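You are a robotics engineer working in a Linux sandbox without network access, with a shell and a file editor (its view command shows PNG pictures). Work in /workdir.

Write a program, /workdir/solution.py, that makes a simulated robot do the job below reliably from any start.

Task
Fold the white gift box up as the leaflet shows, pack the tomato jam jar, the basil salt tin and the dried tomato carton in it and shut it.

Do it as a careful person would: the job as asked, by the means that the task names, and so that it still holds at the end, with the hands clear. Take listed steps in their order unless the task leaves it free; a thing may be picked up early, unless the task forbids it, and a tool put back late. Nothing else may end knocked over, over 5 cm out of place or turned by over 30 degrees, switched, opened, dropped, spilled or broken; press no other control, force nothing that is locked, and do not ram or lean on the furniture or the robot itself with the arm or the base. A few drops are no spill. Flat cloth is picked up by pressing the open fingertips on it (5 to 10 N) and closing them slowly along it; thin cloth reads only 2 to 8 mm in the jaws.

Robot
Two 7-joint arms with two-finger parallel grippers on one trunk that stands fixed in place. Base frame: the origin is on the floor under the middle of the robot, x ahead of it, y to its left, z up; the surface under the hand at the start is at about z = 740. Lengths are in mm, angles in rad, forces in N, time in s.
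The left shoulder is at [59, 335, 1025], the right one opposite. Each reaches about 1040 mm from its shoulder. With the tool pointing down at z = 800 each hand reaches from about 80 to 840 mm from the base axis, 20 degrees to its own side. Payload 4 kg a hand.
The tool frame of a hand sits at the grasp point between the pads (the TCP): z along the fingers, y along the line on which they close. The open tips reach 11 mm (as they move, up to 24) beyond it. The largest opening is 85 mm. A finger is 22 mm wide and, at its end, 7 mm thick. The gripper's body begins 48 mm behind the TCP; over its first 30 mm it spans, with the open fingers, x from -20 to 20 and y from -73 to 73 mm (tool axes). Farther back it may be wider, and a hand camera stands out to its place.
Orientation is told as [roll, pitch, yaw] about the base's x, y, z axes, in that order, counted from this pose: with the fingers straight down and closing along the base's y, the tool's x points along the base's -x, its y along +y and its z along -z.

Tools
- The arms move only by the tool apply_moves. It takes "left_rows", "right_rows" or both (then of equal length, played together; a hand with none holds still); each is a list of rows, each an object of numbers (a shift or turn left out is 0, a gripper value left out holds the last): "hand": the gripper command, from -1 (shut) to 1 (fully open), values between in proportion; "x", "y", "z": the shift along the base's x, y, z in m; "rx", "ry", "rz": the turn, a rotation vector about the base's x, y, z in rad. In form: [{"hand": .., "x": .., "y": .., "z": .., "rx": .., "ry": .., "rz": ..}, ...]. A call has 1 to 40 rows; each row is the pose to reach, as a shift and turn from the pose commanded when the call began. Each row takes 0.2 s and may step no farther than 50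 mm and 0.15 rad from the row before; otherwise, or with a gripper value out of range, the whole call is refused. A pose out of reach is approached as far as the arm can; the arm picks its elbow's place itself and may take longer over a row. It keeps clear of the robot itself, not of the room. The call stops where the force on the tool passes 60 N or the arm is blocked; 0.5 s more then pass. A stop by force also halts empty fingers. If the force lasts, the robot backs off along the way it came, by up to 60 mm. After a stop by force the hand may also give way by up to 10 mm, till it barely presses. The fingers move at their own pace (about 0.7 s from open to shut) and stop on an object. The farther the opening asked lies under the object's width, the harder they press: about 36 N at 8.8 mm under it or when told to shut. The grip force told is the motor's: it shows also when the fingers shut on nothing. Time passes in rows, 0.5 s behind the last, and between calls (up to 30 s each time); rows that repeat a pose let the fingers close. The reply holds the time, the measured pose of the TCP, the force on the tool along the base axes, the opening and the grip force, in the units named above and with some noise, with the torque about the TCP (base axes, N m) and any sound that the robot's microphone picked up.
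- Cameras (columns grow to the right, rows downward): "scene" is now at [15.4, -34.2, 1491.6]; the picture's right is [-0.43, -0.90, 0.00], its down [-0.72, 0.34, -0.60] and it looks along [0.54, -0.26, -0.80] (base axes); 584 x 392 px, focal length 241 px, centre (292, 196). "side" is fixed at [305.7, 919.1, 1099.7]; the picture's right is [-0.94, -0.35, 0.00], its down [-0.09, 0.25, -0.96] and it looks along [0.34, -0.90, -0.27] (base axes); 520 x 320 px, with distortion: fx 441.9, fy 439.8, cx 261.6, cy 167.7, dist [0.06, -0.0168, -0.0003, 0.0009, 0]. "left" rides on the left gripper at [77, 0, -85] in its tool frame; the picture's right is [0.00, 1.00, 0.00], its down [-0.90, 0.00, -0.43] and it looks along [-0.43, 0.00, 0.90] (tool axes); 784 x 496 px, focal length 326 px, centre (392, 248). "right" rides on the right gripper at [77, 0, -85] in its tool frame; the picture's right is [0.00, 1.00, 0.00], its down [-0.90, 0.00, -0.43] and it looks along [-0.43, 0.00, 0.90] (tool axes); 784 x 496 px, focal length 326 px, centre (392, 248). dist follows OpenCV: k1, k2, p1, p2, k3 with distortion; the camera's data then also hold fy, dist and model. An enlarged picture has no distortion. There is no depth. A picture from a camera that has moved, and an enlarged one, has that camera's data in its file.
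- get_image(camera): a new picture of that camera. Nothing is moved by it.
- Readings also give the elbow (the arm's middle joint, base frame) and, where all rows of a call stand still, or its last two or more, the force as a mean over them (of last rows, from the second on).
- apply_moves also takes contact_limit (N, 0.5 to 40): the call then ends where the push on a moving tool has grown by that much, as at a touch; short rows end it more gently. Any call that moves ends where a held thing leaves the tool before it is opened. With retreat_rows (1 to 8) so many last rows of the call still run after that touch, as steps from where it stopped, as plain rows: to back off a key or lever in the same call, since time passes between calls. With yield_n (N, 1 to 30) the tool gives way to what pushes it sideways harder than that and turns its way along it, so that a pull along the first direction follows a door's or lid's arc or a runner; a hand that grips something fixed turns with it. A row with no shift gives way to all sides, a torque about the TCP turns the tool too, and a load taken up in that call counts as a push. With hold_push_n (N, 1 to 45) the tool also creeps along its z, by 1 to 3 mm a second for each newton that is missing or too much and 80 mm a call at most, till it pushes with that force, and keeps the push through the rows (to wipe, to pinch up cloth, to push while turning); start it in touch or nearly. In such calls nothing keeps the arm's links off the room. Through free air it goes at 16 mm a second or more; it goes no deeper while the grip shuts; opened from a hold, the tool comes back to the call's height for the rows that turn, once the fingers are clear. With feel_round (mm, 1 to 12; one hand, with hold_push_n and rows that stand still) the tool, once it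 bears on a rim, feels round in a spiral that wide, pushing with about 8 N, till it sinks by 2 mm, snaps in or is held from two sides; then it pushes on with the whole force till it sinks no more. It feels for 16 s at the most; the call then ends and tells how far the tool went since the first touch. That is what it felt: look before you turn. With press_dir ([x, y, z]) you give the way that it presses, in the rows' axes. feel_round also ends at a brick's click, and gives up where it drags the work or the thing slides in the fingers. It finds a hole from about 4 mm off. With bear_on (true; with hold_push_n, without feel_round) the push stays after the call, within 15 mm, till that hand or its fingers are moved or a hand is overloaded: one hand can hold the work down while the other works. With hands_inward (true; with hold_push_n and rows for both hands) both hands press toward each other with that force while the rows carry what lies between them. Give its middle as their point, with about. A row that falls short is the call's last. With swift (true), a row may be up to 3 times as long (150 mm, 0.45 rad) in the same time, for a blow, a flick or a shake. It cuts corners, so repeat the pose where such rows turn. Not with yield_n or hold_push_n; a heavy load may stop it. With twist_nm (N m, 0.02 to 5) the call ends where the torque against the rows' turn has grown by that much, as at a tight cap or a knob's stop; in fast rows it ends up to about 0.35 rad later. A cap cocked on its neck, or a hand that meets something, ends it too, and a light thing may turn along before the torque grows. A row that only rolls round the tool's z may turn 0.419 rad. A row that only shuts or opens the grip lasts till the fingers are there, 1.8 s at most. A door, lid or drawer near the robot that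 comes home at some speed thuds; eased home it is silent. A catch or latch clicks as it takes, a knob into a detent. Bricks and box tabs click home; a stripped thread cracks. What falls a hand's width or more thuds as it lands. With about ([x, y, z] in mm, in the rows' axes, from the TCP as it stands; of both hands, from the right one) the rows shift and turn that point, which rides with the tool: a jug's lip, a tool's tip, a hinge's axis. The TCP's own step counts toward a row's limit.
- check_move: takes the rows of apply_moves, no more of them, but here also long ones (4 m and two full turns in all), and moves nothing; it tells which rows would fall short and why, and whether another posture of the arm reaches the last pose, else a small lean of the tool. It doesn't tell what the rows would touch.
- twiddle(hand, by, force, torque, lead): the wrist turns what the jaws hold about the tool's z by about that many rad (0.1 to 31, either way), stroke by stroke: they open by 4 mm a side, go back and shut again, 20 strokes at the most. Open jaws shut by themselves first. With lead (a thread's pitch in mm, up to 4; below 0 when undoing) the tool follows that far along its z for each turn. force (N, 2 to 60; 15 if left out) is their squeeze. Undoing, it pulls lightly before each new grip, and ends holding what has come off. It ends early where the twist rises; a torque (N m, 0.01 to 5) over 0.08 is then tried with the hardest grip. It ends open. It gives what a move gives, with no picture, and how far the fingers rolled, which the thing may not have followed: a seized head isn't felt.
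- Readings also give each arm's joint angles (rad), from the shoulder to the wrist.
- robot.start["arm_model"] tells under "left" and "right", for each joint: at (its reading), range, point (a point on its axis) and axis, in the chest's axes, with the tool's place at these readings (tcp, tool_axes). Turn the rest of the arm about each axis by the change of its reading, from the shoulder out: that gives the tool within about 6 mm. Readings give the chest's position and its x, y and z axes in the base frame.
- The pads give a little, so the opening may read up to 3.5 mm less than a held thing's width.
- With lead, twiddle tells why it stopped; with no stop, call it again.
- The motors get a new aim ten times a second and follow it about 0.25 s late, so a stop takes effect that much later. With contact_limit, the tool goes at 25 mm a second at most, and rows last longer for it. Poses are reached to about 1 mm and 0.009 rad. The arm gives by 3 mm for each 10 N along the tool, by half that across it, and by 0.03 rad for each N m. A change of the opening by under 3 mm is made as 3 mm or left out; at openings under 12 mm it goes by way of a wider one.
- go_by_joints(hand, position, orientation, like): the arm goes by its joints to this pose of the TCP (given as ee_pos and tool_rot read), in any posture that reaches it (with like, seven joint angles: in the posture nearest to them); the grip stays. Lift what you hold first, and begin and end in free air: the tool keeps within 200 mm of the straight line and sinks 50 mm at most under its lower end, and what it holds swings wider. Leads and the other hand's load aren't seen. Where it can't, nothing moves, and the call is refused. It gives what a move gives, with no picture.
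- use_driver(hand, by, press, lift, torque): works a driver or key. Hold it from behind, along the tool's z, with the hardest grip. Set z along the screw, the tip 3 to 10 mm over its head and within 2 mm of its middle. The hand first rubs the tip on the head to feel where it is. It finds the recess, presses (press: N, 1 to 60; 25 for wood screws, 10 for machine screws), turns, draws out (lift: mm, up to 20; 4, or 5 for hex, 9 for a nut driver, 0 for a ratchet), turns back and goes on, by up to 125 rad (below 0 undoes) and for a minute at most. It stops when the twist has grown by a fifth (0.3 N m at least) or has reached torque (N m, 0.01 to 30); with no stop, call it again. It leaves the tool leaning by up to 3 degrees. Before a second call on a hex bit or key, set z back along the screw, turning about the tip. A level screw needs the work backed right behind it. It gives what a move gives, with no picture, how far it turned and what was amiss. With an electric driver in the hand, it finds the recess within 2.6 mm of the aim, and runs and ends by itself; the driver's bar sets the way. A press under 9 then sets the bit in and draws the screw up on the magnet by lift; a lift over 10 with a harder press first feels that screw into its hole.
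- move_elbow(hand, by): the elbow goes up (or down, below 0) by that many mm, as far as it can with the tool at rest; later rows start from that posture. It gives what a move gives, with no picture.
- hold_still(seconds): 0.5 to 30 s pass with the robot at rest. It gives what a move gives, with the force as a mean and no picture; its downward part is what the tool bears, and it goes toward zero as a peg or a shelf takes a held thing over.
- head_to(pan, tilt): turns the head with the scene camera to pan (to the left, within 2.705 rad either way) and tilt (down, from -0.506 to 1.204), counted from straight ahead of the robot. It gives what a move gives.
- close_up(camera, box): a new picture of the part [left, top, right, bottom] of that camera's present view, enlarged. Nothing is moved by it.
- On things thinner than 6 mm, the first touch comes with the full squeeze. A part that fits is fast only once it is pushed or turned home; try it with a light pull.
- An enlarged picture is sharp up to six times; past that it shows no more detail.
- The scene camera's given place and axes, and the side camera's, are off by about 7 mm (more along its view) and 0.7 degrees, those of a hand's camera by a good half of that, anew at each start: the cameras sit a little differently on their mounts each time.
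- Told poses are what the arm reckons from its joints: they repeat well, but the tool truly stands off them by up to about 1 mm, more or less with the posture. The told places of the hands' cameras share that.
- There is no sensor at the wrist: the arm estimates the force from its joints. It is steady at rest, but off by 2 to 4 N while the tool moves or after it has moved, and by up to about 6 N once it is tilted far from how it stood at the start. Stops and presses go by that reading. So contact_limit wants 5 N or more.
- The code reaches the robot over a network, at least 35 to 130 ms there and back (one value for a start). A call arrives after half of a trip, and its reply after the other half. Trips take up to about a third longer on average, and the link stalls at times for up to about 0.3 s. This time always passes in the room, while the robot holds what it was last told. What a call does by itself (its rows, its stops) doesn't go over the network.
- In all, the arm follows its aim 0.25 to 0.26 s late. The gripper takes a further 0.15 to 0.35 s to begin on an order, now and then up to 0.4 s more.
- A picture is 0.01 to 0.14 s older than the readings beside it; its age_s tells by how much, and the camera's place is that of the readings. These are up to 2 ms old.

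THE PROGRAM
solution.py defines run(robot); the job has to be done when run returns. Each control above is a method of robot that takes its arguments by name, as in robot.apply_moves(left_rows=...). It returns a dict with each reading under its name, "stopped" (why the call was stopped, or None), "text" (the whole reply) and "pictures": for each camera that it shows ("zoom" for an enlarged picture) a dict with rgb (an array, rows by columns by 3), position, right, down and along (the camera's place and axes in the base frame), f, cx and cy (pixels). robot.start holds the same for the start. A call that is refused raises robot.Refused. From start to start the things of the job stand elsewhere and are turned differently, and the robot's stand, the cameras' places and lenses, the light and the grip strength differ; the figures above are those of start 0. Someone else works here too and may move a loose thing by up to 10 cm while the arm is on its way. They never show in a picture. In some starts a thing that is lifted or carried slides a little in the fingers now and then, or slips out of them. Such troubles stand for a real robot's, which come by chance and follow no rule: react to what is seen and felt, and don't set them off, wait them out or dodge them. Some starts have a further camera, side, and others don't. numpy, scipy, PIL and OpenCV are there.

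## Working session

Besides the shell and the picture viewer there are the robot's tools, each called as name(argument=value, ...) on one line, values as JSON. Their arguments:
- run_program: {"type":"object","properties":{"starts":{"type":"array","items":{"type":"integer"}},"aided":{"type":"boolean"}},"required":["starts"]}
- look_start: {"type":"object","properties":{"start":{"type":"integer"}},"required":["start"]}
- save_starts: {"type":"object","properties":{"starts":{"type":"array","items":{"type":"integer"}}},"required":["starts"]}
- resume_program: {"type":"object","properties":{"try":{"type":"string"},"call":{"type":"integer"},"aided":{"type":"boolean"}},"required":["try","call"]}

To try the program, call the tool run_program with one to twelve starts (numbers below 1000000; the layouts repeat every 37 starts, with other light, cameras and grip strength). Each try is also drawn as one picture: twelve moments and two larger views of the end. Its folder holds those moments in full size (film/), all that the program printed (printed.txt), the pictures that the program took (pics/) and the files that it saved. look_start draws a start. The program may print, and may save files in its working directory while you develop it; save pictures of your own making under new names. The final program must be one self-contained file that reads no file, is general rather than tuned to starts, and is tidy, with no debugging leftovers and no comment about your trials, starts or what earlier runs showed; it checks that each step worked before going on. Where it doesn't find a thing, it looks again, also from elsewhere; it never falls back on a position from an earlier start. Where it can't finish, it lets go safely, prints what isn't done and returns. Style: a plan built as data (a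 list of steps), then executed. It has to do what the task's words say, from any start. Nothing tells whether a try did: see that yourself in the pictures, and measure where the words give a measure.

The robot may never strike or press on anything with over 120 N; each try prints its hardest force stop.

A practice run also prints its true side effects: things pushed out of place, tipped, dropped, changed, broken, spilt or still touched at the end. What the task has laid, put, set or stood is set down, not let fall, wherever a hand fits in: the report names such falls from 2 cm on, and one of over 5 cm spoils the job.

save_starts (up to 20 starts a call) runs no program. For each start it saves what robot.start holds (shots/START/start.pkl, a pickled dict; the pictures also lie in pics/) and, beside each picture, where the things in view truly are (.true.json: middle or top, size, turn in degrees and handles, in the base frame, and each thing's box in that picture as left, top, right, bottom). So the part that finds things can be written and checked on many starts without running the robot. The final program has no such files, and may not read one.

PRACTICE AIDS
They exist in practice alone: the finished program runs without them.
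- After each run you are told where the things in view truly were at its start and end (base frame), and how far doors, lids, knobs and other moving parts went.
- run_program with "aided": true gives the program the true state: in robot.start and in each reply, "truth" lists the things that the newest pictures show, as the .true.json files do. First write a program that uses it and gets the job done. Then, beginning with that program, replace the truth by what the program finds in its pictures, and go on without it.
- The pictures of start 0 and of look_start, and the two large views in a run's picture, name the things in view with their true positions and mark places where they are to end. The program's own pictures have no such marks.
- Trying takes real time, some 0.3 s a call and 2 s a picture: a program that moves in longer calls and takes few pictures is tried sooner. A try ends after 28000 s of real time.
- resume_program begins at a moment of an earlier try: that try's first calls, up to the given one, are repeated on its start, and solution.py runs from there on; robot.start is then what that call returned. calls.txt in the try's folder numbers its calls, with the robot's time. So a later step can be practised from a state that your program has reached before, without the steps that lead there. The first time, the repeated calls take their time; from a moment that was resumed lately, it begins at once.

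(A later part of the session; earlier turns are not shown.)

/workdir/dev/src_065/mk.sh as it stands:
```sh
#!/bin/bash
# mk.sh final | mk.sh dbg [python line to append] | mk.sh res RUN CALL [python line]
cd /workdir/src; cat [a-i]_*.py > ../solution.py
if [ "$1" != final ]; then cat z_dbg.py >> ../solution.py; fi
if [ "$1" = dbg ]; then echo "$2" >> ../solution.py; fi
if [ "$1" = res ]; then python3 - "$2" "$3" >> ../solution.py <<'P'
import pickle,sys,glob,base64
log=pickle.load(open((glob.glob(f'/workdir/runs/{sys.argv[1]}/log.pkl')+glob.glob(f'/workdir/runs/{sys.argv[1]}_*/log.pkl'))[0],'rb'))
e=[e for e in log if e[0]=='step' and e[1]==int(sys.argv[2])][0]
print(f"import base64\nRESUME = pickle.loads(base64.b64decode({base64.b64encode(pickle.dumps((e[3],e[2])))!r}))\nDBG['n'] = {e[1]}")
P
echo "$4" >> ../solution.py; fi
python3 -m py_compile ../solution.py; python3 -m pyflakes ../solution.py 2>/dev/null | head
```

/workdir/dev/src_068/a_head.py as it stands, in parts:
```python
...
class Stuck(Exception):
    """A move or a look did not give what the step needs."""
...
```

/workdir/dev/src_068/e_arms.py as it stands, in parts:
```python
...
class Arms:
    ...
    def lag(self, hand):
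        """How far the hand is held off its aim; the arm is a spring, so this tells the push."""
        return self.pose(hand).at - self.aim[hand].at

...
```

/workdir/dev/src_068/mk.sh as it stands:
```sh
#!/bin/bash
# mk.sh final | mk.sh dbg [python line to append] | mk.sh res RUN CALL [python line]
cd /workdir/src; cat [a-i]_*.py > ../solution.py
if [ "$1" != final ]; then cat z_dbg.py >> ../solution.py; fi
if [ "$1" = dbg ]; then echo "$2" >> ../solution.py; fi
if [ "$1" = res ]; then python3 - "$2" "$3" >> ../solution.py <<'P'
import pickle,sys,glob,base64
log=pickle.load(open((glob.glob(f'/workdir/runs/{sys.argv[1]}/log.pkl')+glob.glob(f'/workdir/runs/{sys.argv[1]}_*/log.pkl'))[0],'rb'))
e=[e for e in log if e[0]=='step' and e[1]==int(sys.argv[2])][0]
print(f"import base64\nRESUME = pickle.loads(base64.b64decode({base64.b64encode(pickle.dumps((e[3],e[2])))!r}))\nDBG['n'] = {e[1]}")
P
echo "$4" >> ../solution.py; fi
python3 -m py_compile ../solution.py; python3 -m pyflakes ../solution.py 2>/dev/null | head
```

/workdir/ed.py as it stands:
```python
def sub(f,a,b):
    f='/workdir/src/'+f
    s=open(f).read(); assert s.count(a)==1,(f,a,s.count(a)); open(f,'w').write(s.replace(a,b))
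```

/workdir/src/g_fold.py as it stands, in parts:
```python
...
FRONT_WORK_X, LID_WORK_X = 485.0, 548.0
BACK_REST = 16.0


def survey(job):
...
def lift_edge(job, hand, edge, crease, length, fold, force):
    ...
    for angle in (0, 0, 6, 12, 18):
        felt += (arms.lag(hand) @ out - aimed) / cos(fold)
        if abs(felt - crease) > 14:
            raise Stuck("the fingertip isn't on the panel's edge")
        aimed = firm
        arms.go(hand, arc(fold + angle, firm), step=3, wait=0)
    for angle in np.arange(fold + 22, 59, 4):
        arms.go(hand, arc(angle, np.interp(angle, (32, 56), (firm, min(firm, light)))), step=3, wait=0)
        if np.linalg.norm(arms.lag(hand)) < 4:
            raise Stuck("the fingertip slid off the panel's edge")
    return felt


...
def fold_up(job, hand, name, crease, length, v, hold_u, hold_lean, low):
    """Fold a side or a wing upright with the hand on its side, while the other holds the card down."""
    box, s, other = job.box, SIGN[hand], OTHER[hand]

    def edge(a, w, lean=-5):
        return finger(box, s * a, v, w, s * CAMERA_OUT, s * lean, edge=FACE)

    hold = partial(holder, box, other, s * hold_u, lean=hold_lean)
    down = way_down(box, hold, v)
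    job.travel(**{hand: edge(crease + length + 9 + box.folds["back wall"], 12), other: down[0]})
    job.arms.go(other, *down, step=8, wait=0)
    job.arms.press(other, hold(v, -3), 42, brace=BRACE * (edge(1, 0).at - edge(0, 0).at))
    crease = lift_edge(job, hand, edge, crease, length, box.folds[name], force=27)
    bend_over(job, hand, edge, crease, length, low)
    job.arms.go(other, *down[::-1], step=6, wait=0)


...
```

resume_program(try="runs/072_start1172", call=57, aided=true)

```text
start 1172: the program ran to its end; ended at 138 s after 26 calls; force stops 0; side effects: none; picture: runs/073_start1172/film.png
truly, at the start (base frame, mm): white gift box middle [531.0, -4.0, 741.0], turned 126.0 degrees; tomato jam jar middle [759.0, -112.0, 759.0], turned 126.0 degrees; white gift box inside top [530.0, -5.0, 743.0], turned 126.0 degrees; basil salt tin middle [942.0, -69.0, 753.0], turned -76.0 degrees; dried tomato carton middle [847.0, -115.0, 753.0], turned 128.0 degrees; white gift box right side middle [467.0, 86.0, 741.0], turned to 0.0 degrees (shut 90.0, open 0.0); white gift box left lid wing middle [419.0, -207.0, 741.0], turned to 0.0 degrees (shut 90.0, open 0.0); white gift box right front ear middle [554.0, 149.0, 741.0], turned to -0.0 degrees (shut 90.0, open 0.0); white gift box right back ear middle [381.0, 25.0, 741.0], turned to 0.0 degrees (shut 90.0, open 0.0); white gift box left back ear middle [510.0, -155.0, 741.0], turned to 0.0 degrees (shut 90.0, open 0.0); white gift box front wall middle [617.0, 58.0, 741.0], turned to -0.0 degrees (shut 90.0, open 0.0); white gift box lid middle [363.0, -124.0, 741.0], turned to 0.0 degrees (shut 90.0, open 0.0); white gift box back wall middle [445.0, -65.0, 741.0], turned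 to -0.0 degrees (shut 90.0, open 0.0); white gift box wall top middle [639.0, 74.0, 741.0], turned to -0.0 degrees (shut 90.0, open 0.0); white gift box lid flap middle [285.0, -180.0, 741.0], turned to 0.0 degrees (shut 90.0, open 0.0); white gift box right lid wing middle [302.0, -44.0, 741.0], turned to 0.0 degrees (shut 90.0, open 0.0)
truly, at the end (base frame, mm): white gift box middle [489.0, 174.0, 742.0], turned 93.0 degrees; tomato jam jar middle [759.0, -112.0, 759.0], turned 126.0 degrees; white gift box inside top [487.0, 174.0, 743.0], turned 93.0 degrees; basil salt tin middle [942.0, -69.0, 753.0], turned -76.0 degrees; dried tomato carton middle [847.0, -115.0, 753.0], turned 128.0 degrees; white gift box left back ear middle [394.0, 64.0, 763.0], turned to -35.9 degrees (shut 90.0, open 0.0); white gift box right side middle [485.0, 264.0, 765.0], turned to 82.2 degrees (shut 90.0, open 0.0); white gift box right back ear middle [384.0, 275.0, 763.0], turned to -36.3 degrees (shut 90.0, open 0.0); white gift box left side middle [493.0, 84.0, 765.0], turned to 82.2 degrees (shut 90.0, open 0.0); white gift box back wall middle [383.0, 169.0, 742.0], turned to 0.0 degrees (shut 90.0, open 0.0); white gift box right front ear middle [585.0, 285.0, 763.0], turned to -36.2 degrees (shut 90.0, open 0.0); white gift box left front ear middle [596.0, 72.0, 763.0], turned to -35.8 degrees (shut 90.0, open 0.0); white gift box left lid wing middle [284.0, 64.0, 742.0], turned to 0.0 degrees (shut 90.0, open 0.0); white gift box right lid wing middle [275.0, 264.0, 742.0], turned to 0.0 degrees (shut 90.0, open 0.0); white gift box lid middle [283.0, 164.0, 742.0], turned to -0.1 degrees (shut 90.0, open 0.0); white gift box front wall middle [594.0, 179.0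, 742.0], turned to 0.0 degrees (shut 90.0, open 0.0)
truly, parts that move: white gift box right side turns from 90 (shut) to 0 (open) degrees: 0 at the start, 0 to 160.7 on the way, 82.2 at the end; white gift box left lid wing turns from 90 (shut) to 0 (open) degrees: 0 at the start, 0 to 0 on the way, 0 at the end; white gift box right front ear turns from 90 (shut) to 0 (open) degrees: -0 at the start, -75.8 to 0.1 on the way, -36.2 at the end; white gift box right back ear turns from 90 (shut) to 0 (open) degrees: 0 at the start, -75.7 to 0.1 on the way, -36.3 at the end; white gift box left back ear turns from 90 (shut) to 0 (open) degrees: 0 at the start, -72.5 to 0.1 on the way, -35.9 at the end; white gift box front wall turns from 90 (shut) to 0 (open) degrees: -0 at the start, -0 to -0 on the way, 0 at the end; white gift box lid turns from 90 (shut) to 0 (open) degrees: 0 at the start, -0.1 to 0 on the way, -0.1 at the end; white gift box back wall turns from 90 (shut) to 0 (open) degrees: -0 at the start, -0 to 0.1 on the way, 0 at the end
The box is folded, packed and shut.
```

```bash
cd /workdir/runs; cut -c1-170 073_start1172/moves.txt | head -30
```

```text
== fold up the right side
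58 t=106.2 fold_up:864 L[0.8,0.1,11.5] e0.9 f[1,2,0] R[-154.7,0.2,13.0] e0.3 f[-1,0,2] elb-37 box487,175,92,0
58 t=106.2 fold_up:865 L[0.8,0.1,11.5] e0.9 f[1,2,0] R[-154.7,0.2,13.0] e0.3 f[-1,0,2] elb-37 box487,175,92,0
59 t=107.7 press:593 L[0.8,-0.2,6.7] e9.8 f[4,5,23] R[-154.9,0.8,13.5] e1.0 f[-1,0,2] elb-37 box487,175,92,0
60 t=109.1 press:599 L[-0.5,-1.1,6.6] e19.7 f[15,10,42] R[-154.8,1.0,13.7] e1.3 f[-1,0,2] elb-37 box488,174,93,0
61 t=110.5 lift_edge:828 L[-0.7,-1.2,6.6] e19.7 f[15,10,42] R[-154.1,1.1,1.4] e4.6 f[-3,3,7] elb-34 box488,174,93,0
62 t=112.5 lift_edge:830 L[-0.9,-1.3,6.6] e19.6 f[15,10,41] R[-147.2,-0.5,1.8] e18.5 f[-25,7,13] elb-25 box488,174,93,0
63 t=113.5 lift_edge:838 L[-0.8,-1.4,6.6] e19.6 f[15,10,41] R[-147.1,-0.5,1.9] e21.2 f[-29,7,9] elb-23 box488,174,93,0
64 t=114.3 lift_edge:838 L[-0.7,-1.5,6.6] e19.7 f[15,10,41] R[-147.1,-0.5,1.9] e21.6 f[-29,7,9] elb-23 box488,174,93,0
65 t=115.3 lift_edge:838 L[-0.6,-1.6,6.6] e19.7 f[16,10,42] R[-147.0,-0.5,1.9] e21.8 f[-28,5,2] elb-23 box488,174,93,0
66 t=116.2 lift_edge:838 L[-0.5,-1.6,6.5] e19.7 f[16,10,42] R[-146.7,-0.5,4.1] e22.0 f[-27,4,0] elb-23 box488,174,93,0 RS=3
67 t=117.0 lift_edge:838 L[-0.4,-1.7,6.5] e19.7 f[16,10,42] R[-146.6,-0.7,6.3] e22.5 f[-28,2,0] elb-24 box488,174,93,0 RS=5
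68 t=117.8 lift_edge:840 L[-0.3,-1.8,6.5] e19.7 f[16,9,41] R[-146.3,-1.0,8.0] e22.8 f[-28,3,0] elb-24 box488,174,93,0 RS=7
69 t=118.6 lift_edge:840 L[-0.2,-1.9,6.5] e19.8 f[16,9,42] R[-145.8,-0.9,9.7] e23.0 f[-28,4,-1] elb-24 box488,174,93,0 RS=10
70 t=119.4 lift_edge:840 L[0.0,-2.1,6.5] e19.9 f[16,9,41] R[-145.3,-1.2,11.4] e23.4 f[-29,5,0] elb-24 box489,175,93,0 RS=12
71 t=120.2 lift_edge:840 L[0.1,-2.4,6.5] e19.9 f[17,9,41] R[-144.4,-1.4,13.6] e23.1 f[-30,4,1] elb-24 box489,175,93,0 RS=14
72 t=121.1 lift_edge:840 L[0.2,-2.5,6.5] e20.0 f[17,9,41] R[-143.7,-1.6,16.1] e22.9 f[-30,4,1] elb-24 box489,175,93,0 RS=17
73 t=121.9 lift_edge:840 L[0.3,-2.6,6.5] e20.0 f[17,9,41] R[-142.6,-1.8,19.5] e22.4 f[-30,4,4] elb-25 box489,175,93,0 RS=22
74 t=122.7 lift_edge:840 L[0.4,-2.7,6.5] e20.1 f[17,9,41] R[-140.9,-2.0,23.2] e21.5 f[-29,4,7] elb-26 box489,175,93,0 RS=26
75 t=123.5 lift_edge:840 L[0.5,-2.8,6.5] e20.1 f[17,9,41] R[-139.1,-2.1,26.5] e20.9 f[-28,4,9] elb-27 box489,175,93,0 RS=31
76 t=124.3 lift_edge:840 L[0.5,-2.9,6.5] e20.1 f[17,8,41] R[-135.6,-2.1,31.7] e19.3 f[-27,5,13] elb-28 box489,175,93,0 RS=38
77 t=125.1 lift_edge:840 L[0.6,-2.9,6.5] e20.2 f[17,8,41] R[-132.5,-2.0,35.4] e18.6 f[-27,7,17] elb-28 box489,175,93,0 RS=44
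78 t=129.6 bend_over:851 L[0.7,-3.0,6.5] e20.2 f[16,8,40] R[-68.6,0.5,13.9] e13.0 f[-15,6,20] elb-20 box489,175,93,0 RS=160 RFE=-73 RBE=-72
79 t=133.4 bend_over:852 L[0.2,-3.3,6.5] e20.1 f[15,8,41] R[-122.4,0.6,38.4] e0.7 f[0,0,2] elb-48 box490,175,93,0 RS=82 RFE=-36 RBE=-36
80 t=135.0 fold_up:869 L[0.8,0.2,11.4] e1.0 f[2,0,-1] R[-122.4,-0.2,37.8] e0.4 f[0,1,2] elb-48 box489,174,93,0
81 t=137.4 views_of_box:679 L[80.2,51.3,150.2] e0.4 f[0,0,0] R[-80.6,58.4,150.3] e0.7 f[-1,0,2] elb-116 box489,174,93,0
  look 489,175,92.8 RS=82 RFE=-36 RBE=-35 err 0.3,0.7,-0.2 ag525/600
```

```bash
cd /workdir/src; PYTHONPATH=/workdir python3 - <<'P'
from ed import sub
sub('g_fold.py', '''        if np.linalg.norm(arms.lag(hand)) < 4:
            raise Stuck("the fingertip slid off the panel's edge")
''', '')
sub('g_fold.py', '''42, brace=BRACE * (edge''', '''42, brace=BRACE[other] * (edge''')
sub('g_fold.py', '''BACK_REST = 16.0
''', '''BACK_REST = 16.0
BRACE = {"left": 7.5, "right": 4.0}
''')
P
./mk.sh dbg 'OVERRIDE=False'
```

```text
(no output)
```

run_program(starts=[2223,2225,2226,2228,2230,2232,2234,2235,2237,2238,2240,2242], aided=true)

```text
start 2223: the program ran to its end; ended at 878 s after 486 calls; force stops 0; side effects: none; picture: runs/074_start2223/film.png
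truly, at the start (base frame, mm): white gift box middle [562.0, -33.0, 741.0], turned 107.0 degrees; tomato jam jar middle [529.0, -270.0, 759.0], turned -98.0 degrees; white gift box inside top [561.0, -33.0, 743.0], turned 107.0 degrees; basil salt tin middle [759.0, -189.0, 753.0], turned -151.0 degrees; dried tomato carton middle [802.0, -104.0, 753.0], turned 174.0 degrees; white gift box right side middle [530.0, 73.0, 741.0], turned to 0.0 degrees (shut 90.0, open 0.0); white gift box right front ear middle [633.0, 105.0, 741.0], turned to -0.0 degrees (shut 90.0, open 0.0); white gift box right back ear middle [429.0, 42.0, 741.0], turned to 0.0 degrees (shut 90.0, open 0.0); white gift box front wall middle [664.0, -1.0, 741.0], turned to -0.0 degrees (shut 90.0, open 0.0); white gift box back wall middle [461.0, -64.0, 741.0], turned to -0.0 degrees (shut 90.0, open 0.0); white gift box wall top middle [690.0, 7.0, 741.0], turned to -0.0 degrees (shut 90.0, open 0.0); white gift box inner wall middle [716.0, 15.0, 741.0], turned to 0.0 degrees (shut 90.0, open 0.0); white gift box right lid wing middle [333.0, 2.0, 741.0], turned to 0.0 degrees (shut 90.0, open 0.0); white gift box left side middle [595.0, -138.0, 741.0], turned to 0.0 degrees (shut 90.0, open 0.0); white gift box lid middle [365.0, -93.0, 741.0], turned to 0.0 degrees (shut 90.0, open 0.0); white gift box left front ear middle [698.0, -106.0, 741.0], turned to -0.0 degrees (shut 90.0, open 0.0)
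truly, at the end (base frame, mm): white gift box middle [549.0, 168.0, 741.0], turned 90.0 degrees; tomato jam jar middle [566.0, 206.0, 762.0], turned 9.0 degrees; white gift box inside top [547.0, 168.0, 743.0], turned 90.0 degrees; basil salt tin middle [566.0, 136.0, 756.0], turned -98.0 degrees; dried tomato carton middle [504.0, 172.0, 756.0], turned -90.0 degrees; white gift box right lid wing middle [545.0, 249.0, 770.0], turned to 92.5 degrees (shut 90.0, open 0.0); white gift box left lid wing middle [544.0, 87.0, 770.0], turned to 92.3 degrees (shut 90.0, open 0.0); white gift box right side middle [549.0, 255.0, 766.0], turned to 89.3 degrees (shut 90.0, open 0.0); white gift box left side middle [549.0, 82.0, 766.0], turned to 89.9 degrees (shut 90.0, open 0.0); white gift box lid middle [542.0, 168.0, 789.0], turned to 93.1 degrees (shut 90.0, open 0.0); white gift box right back ear middle [470.0, 228.0, 766.0], turned to 89.5 degrees (shut 90.0, open 0.0); white gift box left back ear middle [470.0, 109.0, 766.0], turned to 89.4 degrees (shut 90.0, open 0.0); white gift box right front ear middle [627.0, 226.0, 766.0], turned to 89.6 degrees (shut 90.0, open 0.0); white gift box left front ear middle [627.0, 111.0, 766.0], turned to 89.6 degrees (shut 90.0, open 0.0); white gift box wall top middle [627.0, 168.0, 790.0], turned to 83.8 degrees (shut 90.0, open 0.0); white gift box lid flap middle [619.0, 168.0, 769.0], turned to 86.6 degrees (shut 90.0, open 0.0)
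truly, parts that move: white gift box right side turns from 90 (shut) to 0 (open) degrees: 0 at the start, 0 to 160.9 on the way, 89.3 at the end; white gift box right front ear turns from 90 (shut) to 0 (open) degrees: -0 at the start, -76.8 to 166.6 on the way, 89.6 at the end; white gift box right back ear turns from 90 (shut) to 0 (open) degrees: 0 at the start, -76.7 to 172 on the way, 89.5 at the end; white gift box front wall turns from 90 (shut) to 0 (open) degrees: -0 at the start, -0 to 90.6 on the way, 89.4 at the end; white gift box back wall turns from 90 (shut) to 0 (open) degrees: -0 at the start, -2.3 to 90.5 on the way, 87.4 at the end; white gift box wall top turns from 90 (shut) to 0 (open) degrees: -0 at the start, -0 to 90.2 on the way, 83.8 at the end; white gift box inner wall turns from 90 (shut) to 0 (open) degrees: 0 at the start, 0 to 126 on the way, 95.3 at the end; white gift box right lid wing turns from 90 (shut) to 0 (open) degrees: 0 at the start, 0 to 172 on the way, 92.5 at the end
  ! 292 carry:1231 stopped in row 4 (right hand): the held thing left the tool; the commanded pose is now the measured one
pack the tomato jam jar: stopped in row 4 (right hand): the held thing left the tool; the commanded pose is now the measured one
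  ! 350 carry:1232 stopped in row 4 (right hand): the held thing left the tool; the commanded pose is now the measured one
pack the basil salt tin: stopped in row 4 (right hand): the held thing left the tool; the commanded pose is now the measured one
pack the dried tomato carton: the dried tomato carton isn't between the fingers
The box is folded, packed and shut.

start 2225: the program ran to its end; ended at 752 s after 388 calls; force stops 0; side effects: none; picture: runs/074_start2225/film.png
truly, at the start (base frame, mm): white gift box middle [590.0, 85.0, 741.0], turned 25.0 degrees; tomato jam jar middle [505.0, -100.0, 759.0], turned -86.0 degrees; white gift box inside top [589.0, 86.0, 743.0], turned 25.0 degrees; basil salt tin middle [596.0, -158.0, 753.0], turned 126.0 degrees; dried tomato carton middle [727.0, -184.0, 753.0], turned 127.0 degrees; white gift box back wall middle [545.0, 181.0, 741.0], turned to -0.0 degrees (shut 90.0, open 0.0); white gift box left back ear middle [445.0, 133.0, 741.0], turned to 0.0 degrees (shut 90.0, open 0.0); white gift box left side middle [489.0, 38.0, 741.0], turned to 0.0 degrees (shut 90.0, open 0.0); white gift box left front ear middle [535.0, -59.0, 741.0], turned to -0.0 degrees (shut 90.0, open 0.0); white gift box lid middle [502.0, 272.0, 741.0], turned to 0.0 degrees (shut 90.0, open 0.0); white gift box right back ear middle [645.0, 227.0, 741.0], turned to 0.0 degrees (shut 90.0, open 0.0); white gift box left lid wing middle [410.0, 232.0, 741.0], turned to 0.0 degrees (shut 90.0, open 0.0); white gift box right side middle [690.0, 132.0, 741.0], turned to 0.0 degrees (shut 90.0, open 0.0); white gift box front wall middle [635.0, -11.0, 741.0], turned to -0.0 degrees (shut 90.0, open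 0.0); white gift box wall top middle [646.0, -36.0, 741.0], turned to -0.0 degrees (shut 90.0, open 0.0); white gift box right lid wing middle [592.0, 317.0, 741.0], turned to 0.0 degrees (shut 90.0, open 0.0)
truly, at the end (base frame, mm): white gift box middle [549.0, 168.0, 741.0], turned 90.0 degrees; tomato jam jar middle [566.0, 204.0, 762.0], turned -44.0 degrees; white gift box inside top [547.0, 168.0, 743.0], turned 90.0 degrees; basil salt tin middle [568.0, 131.0, 756.0], turned 176.0 degrees; dried tomato carton middle [504.0, 167.0, 756.0], turned -90.0 degrees; white gift box left lid wing middle [545.0, 87.0, 770.0], turned to 92.6 degrees (shut 90.0, open 0.0); white gift box right lid wing middle [545.0, 249.0, 770.0], turned to 92.7 degrees (shut 90.0, open 0.0); white gift box left side middle [550.0, 81.0, 766.0], turned to 89.7 degrees (shut 90.0, open 0.0); white gift box right side middle [549.0, 255.0, 766.0], turned to 89.2 degrees (shut 90.0, open 0.0); white gift box lid middle [542.0, 168.0, 789.0], turned to 93.0 degrees (shut 90.0, open 0.0); white gift box left back ear middle [471.0, 108.0, 766.0], turned to 90.2 degrees (shut 90.0, open 0.0); white gift box right back ear middle [471.0, 227.0, 766.0], turned to 90.3 degrees (shut 90.0, open 0.0); white gift box left front ear middle [628.0, 111.0, 766.0], turned to 89.6 degrees (shut 90.0, open 0.0); white gift box right front ear middle [627.0, 226.0, 766.0], turned to 89.6 degrees (shut 90.0, open 0.0); white gift box wall top middle [628.0, 168.0, 790.0], turned to 80.9 degrees (shut 90.0, open 0.0); white gift box lid flap middle [619.0, 168.0, 769.0], turned to 86.7 degrees (shut 90.0, open 0.0)
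truly, parts that move: white gift box back wall turns from 90 (shut) to 0 (open) degrees: -0 at the start, -1.3 to 90.5 on the way, 87.5 at the end; white gift box left back ear turns from 90 (shut) to 0 (open) degrees: 0 at the start, -71.5 to 172 on the way, 90.2 at the end; white gift box left side turns from 90 (shut) to 0 (open) degrees: 0 at the start, 0 to 159.9 on the way, 89.7 at the end; white gift box left front ear turns from 90 (shut) to 0 (open) degrees: -0 at the start, -71.5 to 165.3 on the way, 89.6 at the end; white gift box lid turns from 90 (shut) to 0 (open) degrees: 0 at the start, -1.1 to 93 on the way, 93 at the end; white gift box right back ear turns from 90 (shut) to 0 (open) degrees: 0 at the start, -75 to 172 on the way, 90.3 at the end; white gift box left lid wing turns from 90 (shut) to 0 (open) degrees: 0 at the start, 0 to 172 on the way, 92.6 at the end; white gift box right side turns from 90 (shut) to 0 (open) degrees: 0 at the start, 0 to 160.6 on the way, 89.2 at the end
The box is folded, packed and shut.

start 2226: the program ran to its end; ended at 789 s after 413 calls; force stops 0; side effects: none; picture: runs/074_start2226/film.png
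truly, at the start (base frame, mm): white gift box middle [658.0, 69.0, 741.0], turned 41.0 degrees; tomato jam jar middle [739.0, -287.0, 759.0], turned 2.0 degrees; white gift box inside top [657.0, 70.0, 743.0], turned 41.0 degrees; basil salt tin middle [646.0, -173.0, 753.0], turned -133.0 degrees; dried tomato carton middle [501.0, -142.0, 753.0], turned -166.0 degrees; white gift box lid middle [522.0, 224.0, 741.0], turned to 0.0 degrees (shut 90.0, open 0.0); white gift box left lid wing middle [445.0, 161.0, 741.0], turned to 0.0 degrees (shut 90.0, open 0.0); white gift box back wall middle [588.0, 149.0, 741.0], turned to -0.0 degrees (shut 90.0, open 0.0); white gift box lid flap middle [459.0, 297.0, 741.0], turned to 0.0 degrees (shut 90.0, open 0.0); white gift box left back ear middle [505.0, 76.0, 741.0], turned to 0.0 degrees (shut 90.0, open 0.0); white gift box right lid wing middle [596.0, 293.0, 741.0], turned to 0.0 degrees (shut 90.0, open 0.0); white gift box right back ear middle [672.0, 221.0, 741.0], turned to 0.0 degrees (shut 90.0, open 0.0); white gift box left side middle [574.0, -4.0, 741.0], turned to 0.0 degrees (shut 90.0, open 0.0); white gift box right side middle [741.0, 141.0, 741.0], turned to 0.0 degrees (shut 90.0, open 0.0); white gift box left front ear middle [645.0, -85.0, 741.0], turned to -0.0 degrees (shut 90.0, open 0.0); white gift box front wall middle [727.0, -11.0, 741.0], turned to -0.0 degrees (shut 90.0, open 0.0)
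truly, at the end (base frame, mm): white gift box middle [548.0, 169.0, 741.0], turned 90.0 degrees; tomato jam jar middle [563.0, 205.0, 762.0], turned 110.0 degrees; white gift box inside top [546.0, 169.0, 743.0], turned 90.0 degrees; basil salt tin middle [564.0, 133.0, 756.0], turned -78.0 degrees; dried tomato carton middle [501.0, 168.0, 756.0], turned -90.0 degrees; white gift box left lid wing middle [544.0, 88.0, 769.0], turned to 93.2 degrees (shut 90.0, open 0.0); white gift box right lid wing middle [543.0, 250.0, 769.0], turned to 92.7 degrees (shut 90.0, open 0.0); white gift box left side middle [548.0, 82.0, 766.0], turned to 89.7 degrees (shut 90.0, open 0.0); white gift box right side middle [547.0, 255.0, 766.0], turned to 89.4 degrees (shut 90.0, open 0.0); white gift box lid middle [541.0, 169.0, 788.0], turned to 93.7 degrees (shut 90.0, open 0.0); white gift box left back ear middle [470.0, 108.0, 766.0], turned to 90.3 degrees (shut 90.0, open 0.0); white gift box right back ear middle [469.0, 228.0, 766.0], turned to 90.4 degrees (shut 90.0, open 0.0); white gift box right front ear middle [626.0, 227.0, 766.0], turned to 89.6 degrees (shut 90.0, open 0.0); white gift box left front ear middle [627.0, 112.0, 766.0], turned to 89.6 degrees (shut 90.0, open 0.0); white gift box wall top middle [626.0, 169.0, 790.0], turned to 80.9 degrees (shut 90.0, open 0.0); white gift box lid flap middle [618.0, 169.0, 767.0], turned to 86.0 degrees (shut 90.0, open 0.0)
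truly, parts that move: white gift box lid turns from 90 (shut) to 0 (open) degrees: 0 at the start, -1.2 to 93.7 on the way, 93.7 at the end; white gift box left lid wing turns from 90 (shut) to 0 (open) degrees: 0 at the start, 0 to 172 on the way, 93.2 at the end; white gift box back wall turns from 90 (shut) to 0 (open) degrees: -0 at the start, -1.4 to 90.5 on the way, 87.5 at the end; white gift box lid flap turns from 90 (shut) to 0 (open) degrees: 0 at the start, 0 to 105.3 on the way, 86 at the end; white gift box left back ear turns from 90 (shut) to 0 (open) degrees: 0 at the start, -73.3 to 172 on the way, 90.3 at the end; white gift box right lid wing turns from 90 (shut) to 0 (open) degrees: 0 at the start, 0 to 172 on the way, 92.7 at the end; white gift box right back ear turns from 90 (shut) to 0 (open) degrees: 0 at the start, -75.6 to 172 on the way, 90.4 at the end; white gift box left side turns from 90 (shut) to 0 (open) degrees: 0 at the start, 0 to 160.2 on the way, 89.7 at the end
  ! 363 pick:1205 stopped in row 4 (right hand): the held thing left the tool; the commanded pose is now the measured one
The box is folded, packed and shut.

start 2228: the program ran to its end; ended at 723 s after 381 calls; force stops 0; side effects: none; picture: runs/074_start2228/film.png
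truly, at the start (base frame, mm): white gift box middle [534.0, 115.0, 741.0], turned 60.0 degrees; tomato jam jar middle [619.0, -278.0, 759.0], turned -62.0 degrees; white gift box inside top [532.0, 116.0, 743.0], turned 60.0 degrees; basil salt tin middle [629.0, -188.0, 753.0], turned 142.0 degrees; dried tomato carton middle [480.0, -150.0, 753.0], turned -36.0 degrees; white gift box back wall middle [442.0, 169.0, 741.0], turned to -0.0 degrees (shut 90.0, open 0.0); white gift box left back ear middle [387.0, 73.0, 741.0], turned to 0.0 degrees (shut 90.0, open 0.0); white gift box left side middle [478.0, 20.0, 741.0], turned to 0.0 degrees (shut 90.0, open 0.0); white gift box lid middle [356.0, 219.0, 741.0], turned to 0.0 degrees (shut 90.0, open 0.0); white gift box left lid wing middle [302.0, 134.0, 741.0], turned to 0.0 degrees (shut 90.0, open 0.0); white gift box right back ear middle [499.0, 264.0, 741.0], turned to 0.0 degrees (shut 90.0, open 0.0); white gift box right side middle [590.0, 211.0, 741.0], turned to 0.0 degrees (shut 90.0, open 0.0); white gift box right lid wing middle [404.0, 307.0, 741.0], turned to 0.0 degrees (shut 90.0, open 0.0); white gift box front wall middle [625.0, 62.0, 741.0], turned to -0.0 degrees (shut 90.0, open 0.0); white gift box left front ear middle [571.0, -34.0, 741.0], turned to -0.0 degrees (shut 90.0, open 0.0); white gift box lid flap middle [273.0, 268.0, 741.0], turned to 0.0 degrees (shut 90.0, open 0.0)
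truly, at the end (base frame, mm): white gift box middle [550.0, 169.0, 741.0], turned 90.0 degrees; tomato jam jar middle [566.0, 204.0, 762.0], turned 62.0 degrees; white gift box inside top [548.0, 169.0, 743.0], turned 90.0 degrees; basil salt tin middle [566.0, 133.0, 756.0], turned -162.0 degrees; dried tomato carton middle [502.0, 167.0, 756.0], turned 90.0 degrees; white gift box right lid wing middle [546.0, 251.0, 770.0], turned to 92.5 degrees (shut 90.0, open 0.0); white gift box left lid wing middle [546.0, 88.0, 770.0], turned to 92.4 degrees (shut 90.0, open 0.0); white gift box right side middle [550.0, 256.0, 766.0], turned to 89.3 degrees (shut 90.0, open 0.0); white gift box left side middle [550.0, 83.0, 766.0], turned to 89.6 degrees (shut 90.0, open 0.0); white gift box lid middle [543.0, 169.0, 789.0], turned to 93.3 degrees (shut 90.0, open 0.0); white gift box left back ear middle [471.0, 110.0, 766.0], turned to 89.4 degrees (shut 90.0, open 0.0); white gift box right back ear middle [472.0, 229.0, 766.0], turned to 89.5 degrees (shut 90.0, open 0.0); white gift box right front ear middle [629.0, 227.0, 766.0], turned to 89.6 degrees (shut 90.0, open 0.0); white gift box left front ear middle [628.0, 112.0, 766.0], turned to 89.6 degrees (shut 90.0, open 0.0); white gift box wall top middle [629.0, 169.0, 790.0], turned to 84.8 degrees (shut 90.0, open 0.0); white gift box lid flap middle [620.0, 169.0, 768.0], turned to 86.4 degrees (shut 90.0, open 0.0)
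truly, parts that move: white gift box back wall turns from 90 (shut) to 0 (open) degrees: -0 at the start, -2.4 to 90.5 on the way, 87.4 at the end; white gift box left back ear turns from 90 (shut) to 0 (open) degrees: 0 at the start, -68.5 to 172 on the way, 89.4 at the end; white gift box left side turns from 90 (shut) to 0 (open) degrees: 0 at the start, 0 to 159.1 on the way, 89.6 at the end; white gift box lid turns from 90 (shut) to 0 (open) degrees: 0 at the start, -1.2 to 93.3 on the way, 93.3 at the end; white gift box left lid wing turns from 90 (shut) to 0 (open) degrees: 0 at the start, 0 to 172 on the way, 92.4 at the end; white gift box right back ear turns from 90 (shut) to 0 (open) degrees: 0 at the start, -76.3 to 172 on the way, 89.5 at the end; white gift box right side turns from 90 (shut) to 0 (open) degrees: 0 at the start, 0 to 160.8 on the way, 89.3 at the end; white gift box right lid wing turns from 90 (shut) to 0 (open) degrees: 0 at the start, 0 to 172 on the way, 92.5 at the end
The box is folded, packed and shut.

start 2230: the program ran to its end; ended at 732 s after 395 calls; force stops 0; side effects: none; picture: runs/074_start2230/film.png
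truly, at the start (base frame, mm): white gift box middle [551.0, 15.0, 741.0], turned 79.0 degrees; tomato jam jar middle [605.0, -212.0, 759.0], turned -19.0 degrees; white gift box inside top [549.0, 16.0, 743.0], turned 79.0 degrees; basil salt tin middle [780.0, -146.0, 753.0], turned -53.0 degrees; dried tomato carton middle [779.0, -262.0, 753.0], turned -45.0 degrees; white gift box right back ear middle [469.0, 144.0, 741.0], turned to 0.0 degrees (shut 90.0, open 0.0); white gift box right lid wing middle [365.0, 154.0, 741.0], turned to 0.0 degrees (shut 90.0, open 0.0); white gift box back wall middle [447.0, 36.0, 741.0], turned to -0.0 degrees (shut 90.0, open 0.0); white gift box lid middle [349.0, 55.0, 741.0], turned to 0.0 degrees (shut 90.0, open 0.0); white gift box left side middle [530.0, -93.0, 741.0], turned to 0.0 degrees (shut 90.0, open 0.0); white gift box right side middle [572.0, 124.0, 741.0], turned to 0.0 degrees (shut 90.0, open 0.0); white gift box left front ear middle [635.0, -114.0, 741.0], turned to -0.0 degrees (shut 90.0, open 0.0); white gift box left back ear middle [427.0, -73.0, 741.0], turned to 0.0 degrees (shut 90.0, open 0.0); white gift box lid flap middle [254.0, 73.0, 741.0], turned to 0.0 degrees (shut 90.0, open 0.0); white gift box left lid wing middle [326.0, -43.0, 741.0], turned to 0.0 degrees (shut 90.0, open 0.0); white gift box right front ear middle [678.0, 103.0, 741.0], turned to -0.0 degrees (shut 90.0, open 0.0)
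truly, at the end (base frame, mm): white gift box middle [549.0, 168.0, 741.0], turned 90.0 degrees; tomato jam jar middle [565.0, 204.0, 762.0], turned 38.0 degrees; white gift box inside top [547.0, 168.0, 743.0], turned 90.0 degrees; basil salt tin middle [564.0, 132.0, 756.0], turned 1.0 degrees; dried tomato carton middle [502.0, 169.0, 756.0], turned 90.0 degrees; white gift box right lid wing middle [545.0, 249.0, 770.0], turned to 92.9 degrees (shut 90.0, open 0.0); white gift box left lid wing middle [545.0, 87.0, 770.0], turned to 92.6 degrees (shut 90.0, open 0.0); white gift box right side middle [549.0, 255.0, 766.0], turned to 89.2 degrees (shut 90.0, open 0.0); white gift box left side middle [548.0, 82.0, 766.0], turned to 89.6 degrees (shut 90.0, open 0.0); white gift box lid middle [542.0, 168.0, 789.0], turned to 92.9 degrees (shut 90.0, open 0.0); white gift box right back ear middle [470.0, 228.0, 766.0], turned to 89.4 degrees (shut 90.0, open 0.0); white gift box left back ear middle [470.0, 109.0, 766.0], turned to 90.3 degrees (shut 90.0, open 0.0); white gift box right front ear middle [627.0, 226.0, 766.0], turned to 89.6 degrees (shut 90.0, open 0.0); white gift box left front ear middle [627.0, 111.0, 766.0], turned to 89.6 degrees (shut 90.0, open 0.0); white gift box wall top middle [627.0, 168.0, 790.0], turned to 81.7 degrees (shut 90.0, open 0.0); white gift box lid flap middle [619.0, 168.0, 768.0], turned to 86.8 degrees (shut 90.0, open 0.0)
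truly, parts that move: white gift box right back ear turns from 90 (shut) to 0 (open) degrees: 0 at the start, -76.7 to 172 on the way, 89.4 at the end; white gift box right lid wing turns from 90 (shut) to 0 (open) degrees: 0 at the start, 0 to 172 on the way, 92.9 at the end; white gift box back wall turns from 90 (shut) to 0 (open) degrees: -0 at the start, -1.2 to 90.5 on the way, 87.8 at the end; white gift box lid turns from 90 (shut) to 0 (open) degrees: 0 at the start, -1.1 to 92.9 on the way, 92.9 at the end; white gift box left side turns from 90 (shut) to 0 (open) degrees: 0 at the start, 0 to 160.1 on the way, 89.6 at the end; white gift box right side turns from 90 (shut) to 0 (open) degrees: 0 at the start, 0 to 160.9 on the way, 89.2 at the end; white gift box left front ear turns from 90 (shut) to 0 (open) degrees: -0 at the start, -73.2 to 165.5 on the way, 89.6 at the end; white gift box left back ear turns from 90 (shut) to 0 (open) degrees: 0 at the start, -73.2 to 172 on the way, 90.3 at the end
The box is folded, packed and shut.

start 2232: the program ran to its end; ended at 765 s after 422 calls; force stops 0; side effects: none; picture: runs/074_start2232/film.png
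truly, at the start (base frame, mm): white gift box middle [604.0, 82.0, 741.0], turned -32.0 degrees; tomato jam jar middle [503.0, -193.0, 759.0], turned -153.0 degrees; white gift box inside top [605.0, 83.0, 743.0], turned -32.0 degrees; basil salt tin middle [747.0, -98.0, 753.0], turned -23.0 degrees; dried tomato carton middle [637.0, -209.0, 753.0], turned -169.0 degrees; white gift box left front ear middle [453.0, 50.0, 741.0], turned to -0.0 degrees (shut 90.0, open 0.0); white gift box left side middle [511.0, 141.0, 741.0], turned to 0.0 degrees (shut 90.0, open 0.0); white gift box front wall middle [548.0, -8.0, 741.0], turned to -0.0 degrees (shut 90.0, open 0.0); white gift box wall top middle [533.0, -31.0, 741.0], turned to -0.0 degrees (shut 90.0, open 0.0); white gift box inner wall middle [519.0, -54.0, 741.0], turned to 0.0 degrees (shut 90.0, open 0.0); white gift box left back ear middle [567.0, 230.0, 741.0], turned to 0.0 degrees (shut 90.0, open 0.0); white gift box back wall middle [661.0, 171.0, 741.0], turned to -0.0 degrees (shut 90.0, open 0.0); white gift box right front ear middle [640.0, -68.0, 741.0], turned to -0.0 degrees (shut 90.0, open 0.0); white gift box right side middle [698.0, 23.0, 741.0], turned to 0.0 degrees (shut 90.0, open 0.0); white gift box left lid wing middle [631.0, 313.0, 741.0], turned to 0.0 degrees (shut 90.0, open 0.0); white gift box right back ear middle [754.0, 112.0, 741.0], turned to 0.0 degrees (shut 90.0, open 0.0)
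truly, at the end (base frame, mm): white gift box middle [549.0, 169.0, 741.0], turned 90.0 degrees; tomato jam jar middle [564.0, 205.0, 762.0], turned -101.0 degrees; white gift box inside top [548.0, 169.0, 743.0], turned 90.0 degrees; basil salt tin middle [564.0, 132.0, 756.0], turned 28.0 degrees; dried tomato carton middle [501.0, 169.0, 756.0], turned -90.0 degrees; white gift box left lid wing middle [545.0, 87.0, 770.0], turned to 92.4 degrees (shut 90.0, open 0.0); white gift box right lid wing middle [545.0, 250.0, 770.0], turned to 92.5 degrees (shut 90.0, open 0.0); white gift box left side middle [549.0, 82.0, 766.0], turned to 89.7 degrees (shut 90.0, open 0.0); white gift box right side middle [549.0, 255.0, 766.0], turned to 89.3 degrees (shut 90.0, open 0.0); white gift box lid middle [542.0, 169.0, 789.0], turned to 93.0 degrees (shut 90.0, open 0.0); white gift box left back ear middle [471.0, 109.0, 766.0], turned to 89.9 degrees (shut 90.0, open 0.0); white gift box right back ear middle [471.0, 228.0, 766.0], turned to 89.8 degrees (shut 90.0, open 0.0); white gift box right front ear middle [627.0, 226.0, 766.0], turned to 89.6 degrees (shut 90.0, open 0.0); white gift box left front ear middle [628.0, 111.0, 766.0], turned to 89.6 degrees (shut 90.0, open 0.0); white gift box wall top middle [628.0, 169.0, 790.0], turned to 81.9 degrees (shut 90.0, open 0.0); white gift box lid flap middle [619.0, 169.0, 769.0], turned to 86.6 degrees (shut 90.0, open 0.0)
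truly, parts that move: white gift box left front ear turns from 90 (shut) to 0 (open) degrees: -0 at the start, -63.3 to 166.8 on the way, 89.6 at the end; white gift box left side turns from 90 (shut) to 0 (open) degrees: 0 at the start, 0 to 157.5 on the way, 89.7 at the end; white gift box front wall turns from 90 (shut) to 0 (open) degrees: -0 at the start, -0 to 90.5 on the way, 89.5 at the end; white gift box wall top turns from 90 (shut) to 0 (open) degrees: -0 at the start, -0 to 84.5 on the way, 81.9 at the end; white gift box inner wall turns from 90 (shut) to 0 (open) degrees: 0 at the start, 0 to 117.3 on the way, 97.1 at the end; white gift box left back ear turns from 90 (shut) to 0 (open) degrees: 0 at the start, -63.2 to 172 on the way, 89.9 at the end; white gift box back wall turns from 90 (shut) to 0 (open) degrees: -0 at the start, -1.2 to 90.5 on the way, 87.4 at the end; white gift box right front ear turns from 90 (shut) to 0 (open) degrees: -0 at the start, -76.5 to 166.6 on the way, 89.6 at the end
The box is folded, packed and shut.

start 2234: the program ran to its end; ended at 816 s after 439 calls; force stops 0; side effects: none; picture: runs/074_start2234/film.png
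truly, at the start (base frame, mm): white gift box middle [479.0, 29.0, 741.0], turned 6.0 degrees; tomato jam jar middle [734.0, -291.0, 759.0], turned 102.0 degrees; white gift box inside top [478.0, 30.0, 743.0], turned 6.0 degrees; basil salt tin middle [699.0, -193.0, 753.0], turned -33.0 degrees; dried tomato carton middle [559.0, -248.0, 753.0], turned 10.0 degrees; white gift box left side middle [368.0, 18.0, 741.0], turned to 0.0 degrees (shut 90.0, open 0.0); white gift box left back ear middle [358.0, 123.0, 741.0], turned to 0.0 degrees (shut 90.0, open 0.0); white gift box left front ear middle [379.0, -89.0, 741.0], turned to -0.0 degrees (shut 90.0, open 0.0); white gift box back wall middle [468.0, 134.0, 741.0], turned to -0.0 degrees (shut 90.0, open 0.0); white gift box front wall middle [489.0, -77.0, 741.0], turned to -0.0 degrees (shut 90.0, open 0.0); white gift box wall top middle [491.0, -104.0, 741.0], turned to -0.0 degrees (shut 90.0, open 0.0); white gift box left lid wing middle [358.0, 227.0, 741.0], turned to 0.0 degrees (shut 90.0, open 0.0); white gift box inner wall middle [494.0, -131.0, 741.0], turned to 0.0 degrees (shut 90.0, open 0.0); white gift box right side middle [589.0, 39.0, 741.0], turned to 0.0 degrees (shut 90.0, open 0.0); white gift box lid middle [459.0, 234.0, 741.0], turned to 0.0 degrees (shut 90.0, open 0.0); white gift box right back ear middle [578.0, 144.0, 741.0], turned to 0.0 degrees (shut 90.0, open 0.0)
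truly, at the end (base frame, mm): white gift box middle [550.0, 170.0, 741.0], turned 90.0 degrees; tomato jam jar middle [566.0, 208.0, 762.0], turned -177.0 degrees; white gift box inside top [548.0, 170.0, 743.0], turned 90.0 degrees; basil salt tin middle [566.0, 136.0, 756.0], turned 25.0 degrees; dried tomato carton middle [503.0, 172.0, 756.0], turned 90.0 degrees; white gift box right lid wing middle [546.0, 251.0, 770.0], turned to 92.4 degrees (shut 90.0, open 0.0); white gift box left lid wing middle [546.0, 89.0, 770.0], turned to 92.7 degrees (shut 90.0, open 0.0); white gift box right side middle [550.0, 257.0, 766.0], turned to 89.3 degrees (shut 90.0, open 0.0); white gift box left side middle [550.0, 84.0, 766.0], turned to 90.0 degrees (shut 90.0, open 0.0); white gift box lid middle [543.0, 170.0, 789.0], turned to 93.2 degrees (shut 90.0, open 0.0); white gift box right back ear middle [472.0, 230.0, 766.0], turned to 89.4 degrees (shut 90.0, open 0.0); white gift box left back ear middle [472.0, 111.0, 765.0], turned to 89.7 degrees (shut 90.0, open 0.0); white gift box right front ear middle [629.0, 227.0, 766.0], turned to 89.6 degrees (shut 90.0, open 0.0); white gift box left front ear middle [628.0, 113.0, 766.0], turned to 89.6 degrees (shut 90.0, open 0.0); white gift box wall top middle [629.0, 170.0, 790.0], turned to 82.5 degrees (shut 90.0, open 0.0); white gift box lid flap middle [620.0, 170.0, 768.0], turned to 86.5 degrees (shut 90.0, open 0.0)
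truly, parts that move: white gift box left side turns from 90 (shut) to 0 (open) degrees: 0 at the start, 0 to 158.8 on the way, 90 at the end; white gift box left back ear turns from 90 (shut) to 0 (open) degrees: 0 at the start, -67.7 to 172 on the way, 89.7 at the end; white gift box left front ear turns from 90 (shut) to 0 (open) degrees: -0 at the start, -67.7 to 167.7 on the way, 89.6 at the end; white gift box back wall turns from 90 (shut) to 0 (open) degrees: -0 at the start, -1.2 to 90.5 on the way, 87.4 at the end; white gift box front wall turns from 90 (shut) to 0 (open) degrees: -0 at the start, -0 to 90.6 on the way, 89.4 at the end; white gift box wall top turns from 90 (shut) to 0 (open) degrees: -0 at the start, -0 to 85.1 on the way, 82.5 at the end; white gift box left lid wing turns from 90 (shut) to 0 (open) degrees: 0 at the start, 0 to 172 on the way, 92.7 at the end; white gift box inner wall turns from 90 (shut) to 0 (open) degrees: 0 at the start, 0 to 120.5 on the way, 96.5 at the end
pack the tomato jam jar: the tomato jam jar isn't between the fingers
The box is folded, packed and shut.

start 2235: the program ran to its end; ended at 719 s after 387 calls; force stops 0; side effects: none; picture: runs/074_start2235/film.png
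truly, at the start (base frame, mm): white gift box middle [635.0, 100.0, 741.0], turned 55.0 degrees; tomato jam jar middle [600.0, -123.0, 759.0], turned -105.0 degrees; white gift box inside top [634.0, 101.0, 743.0], turned 55.0 degrees; basil salt tin middle [818.0, -166.0, 753.0], turned 44.0 degrees; dried tomato carton middle [451.0, -116.0, 753.0], turned -141.0 degrees; white gift box back wall middle [549.0, 161.0, 741.0], turned to -0.0 degrees (shut 90.0, open 0.0); white gift box lid middle [467.0, 220.0, 741.0], turned to 0.0 degrees (shut 90.0, open 0.0); white gift box left back ear middle [486.0, 71.0, 741.0], turned to 0.0 degrees (shut 90.0, open 0.0); white gift box left lid wing middle [407.0, 139.0, 741.0], turned to 0.0 degrees (shut 90.0, open 0.0); white gift box right back ear middle [613.0, 251.0, 741.0], turned to 0.0 degrees (shut 90.0, open 0.0); white gift box right lid wing middle [523.0, 303.0, 741.0], turned to 0.0 degrees (shut 90.0, open 0.0); white gift box left side middle [571.0, 10.0, 741.0], turned to 0.0 degrees (shut 90.0, open 0.0); white gift box lid flap middle [389.0, 275.0, 741.0], turned to 0.0 degrees (shut 90.0, open 0.0); white gift box right side middle [699.0, 191.0, 741.0], turned to 0.0 degrees (shut 90.0, open 0.0); white gift box left front ear middle [659.0, -52.0, 741.0], turned to -0.0 degrees (shut 90.0, open 0.0); white gift box front wall middle [722.0, 39.0, 741.0], turned to -0.0 degrees (shut 90.0, open 0.0)
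truly, at the end (base frame, mm): white gift box middle [549.0, 170.0, 741.0], turned 90.0 degrees; tomato jam jar middle [566.0, 208.0, 762.0], turned -57.0 degrees; white gift box inside top [547.0, 170.0, 743.0], turned 90.0 degrees; basil salt tin middle [565.0, 135.0, 756.0], turned 101.0 degrees; dried tomato carton middle [502.0, 173.0, 756.0], turned -91.0 degrees; white gift box right lid wing middle [546.0, 251.0, 771.0], turned to 91.9 degrees (shut 90.0, open 0.0); white gift box left lid wing middle [545.0, 89.0, 771.0], turned to 92.6 degrees (shut 90.0, open 0.0); white gift box right side middle [549.0, 257.0, 766.0], turned to 89.2 degrees (shut 90.0, open 0.0); white gift box left side middle [549.0, 83.0, 766.0], turned to 89.9 degrees (shut 90.0, open 0.0); white gift box lid middle [543.0, 170.0, 789.0], turned to 92.3 degrees (shut 90.0, open 0.0); white gift box right back ear middle [471.0, 230.0, 766.0], turned to 89.4 degrees (shut 90.0, open 0.0); white gift box left back ear middle [472.0, 111.0, 765.0], turned to 91.7 degrees (shut 90.0, open 0.0); white gift box right front ear middle [628.0, 227.0, 766.0], turned to 89.6 degrees (shut 90.0, open 0.0); white gift box left front ear middle [627.0, 113.0, 766.0], turned to 89.6 degrees (shut 90.0, open 0.0); white gift box wall top middle [628.0, 170.0, 790.0], turned to 82.0 degrees (shut 90.0, open 0.0); white gift box lid flap middle [620.0, 170.0, 769.0], turned to 87.5 degrees (shut 90.0, open 0.0)
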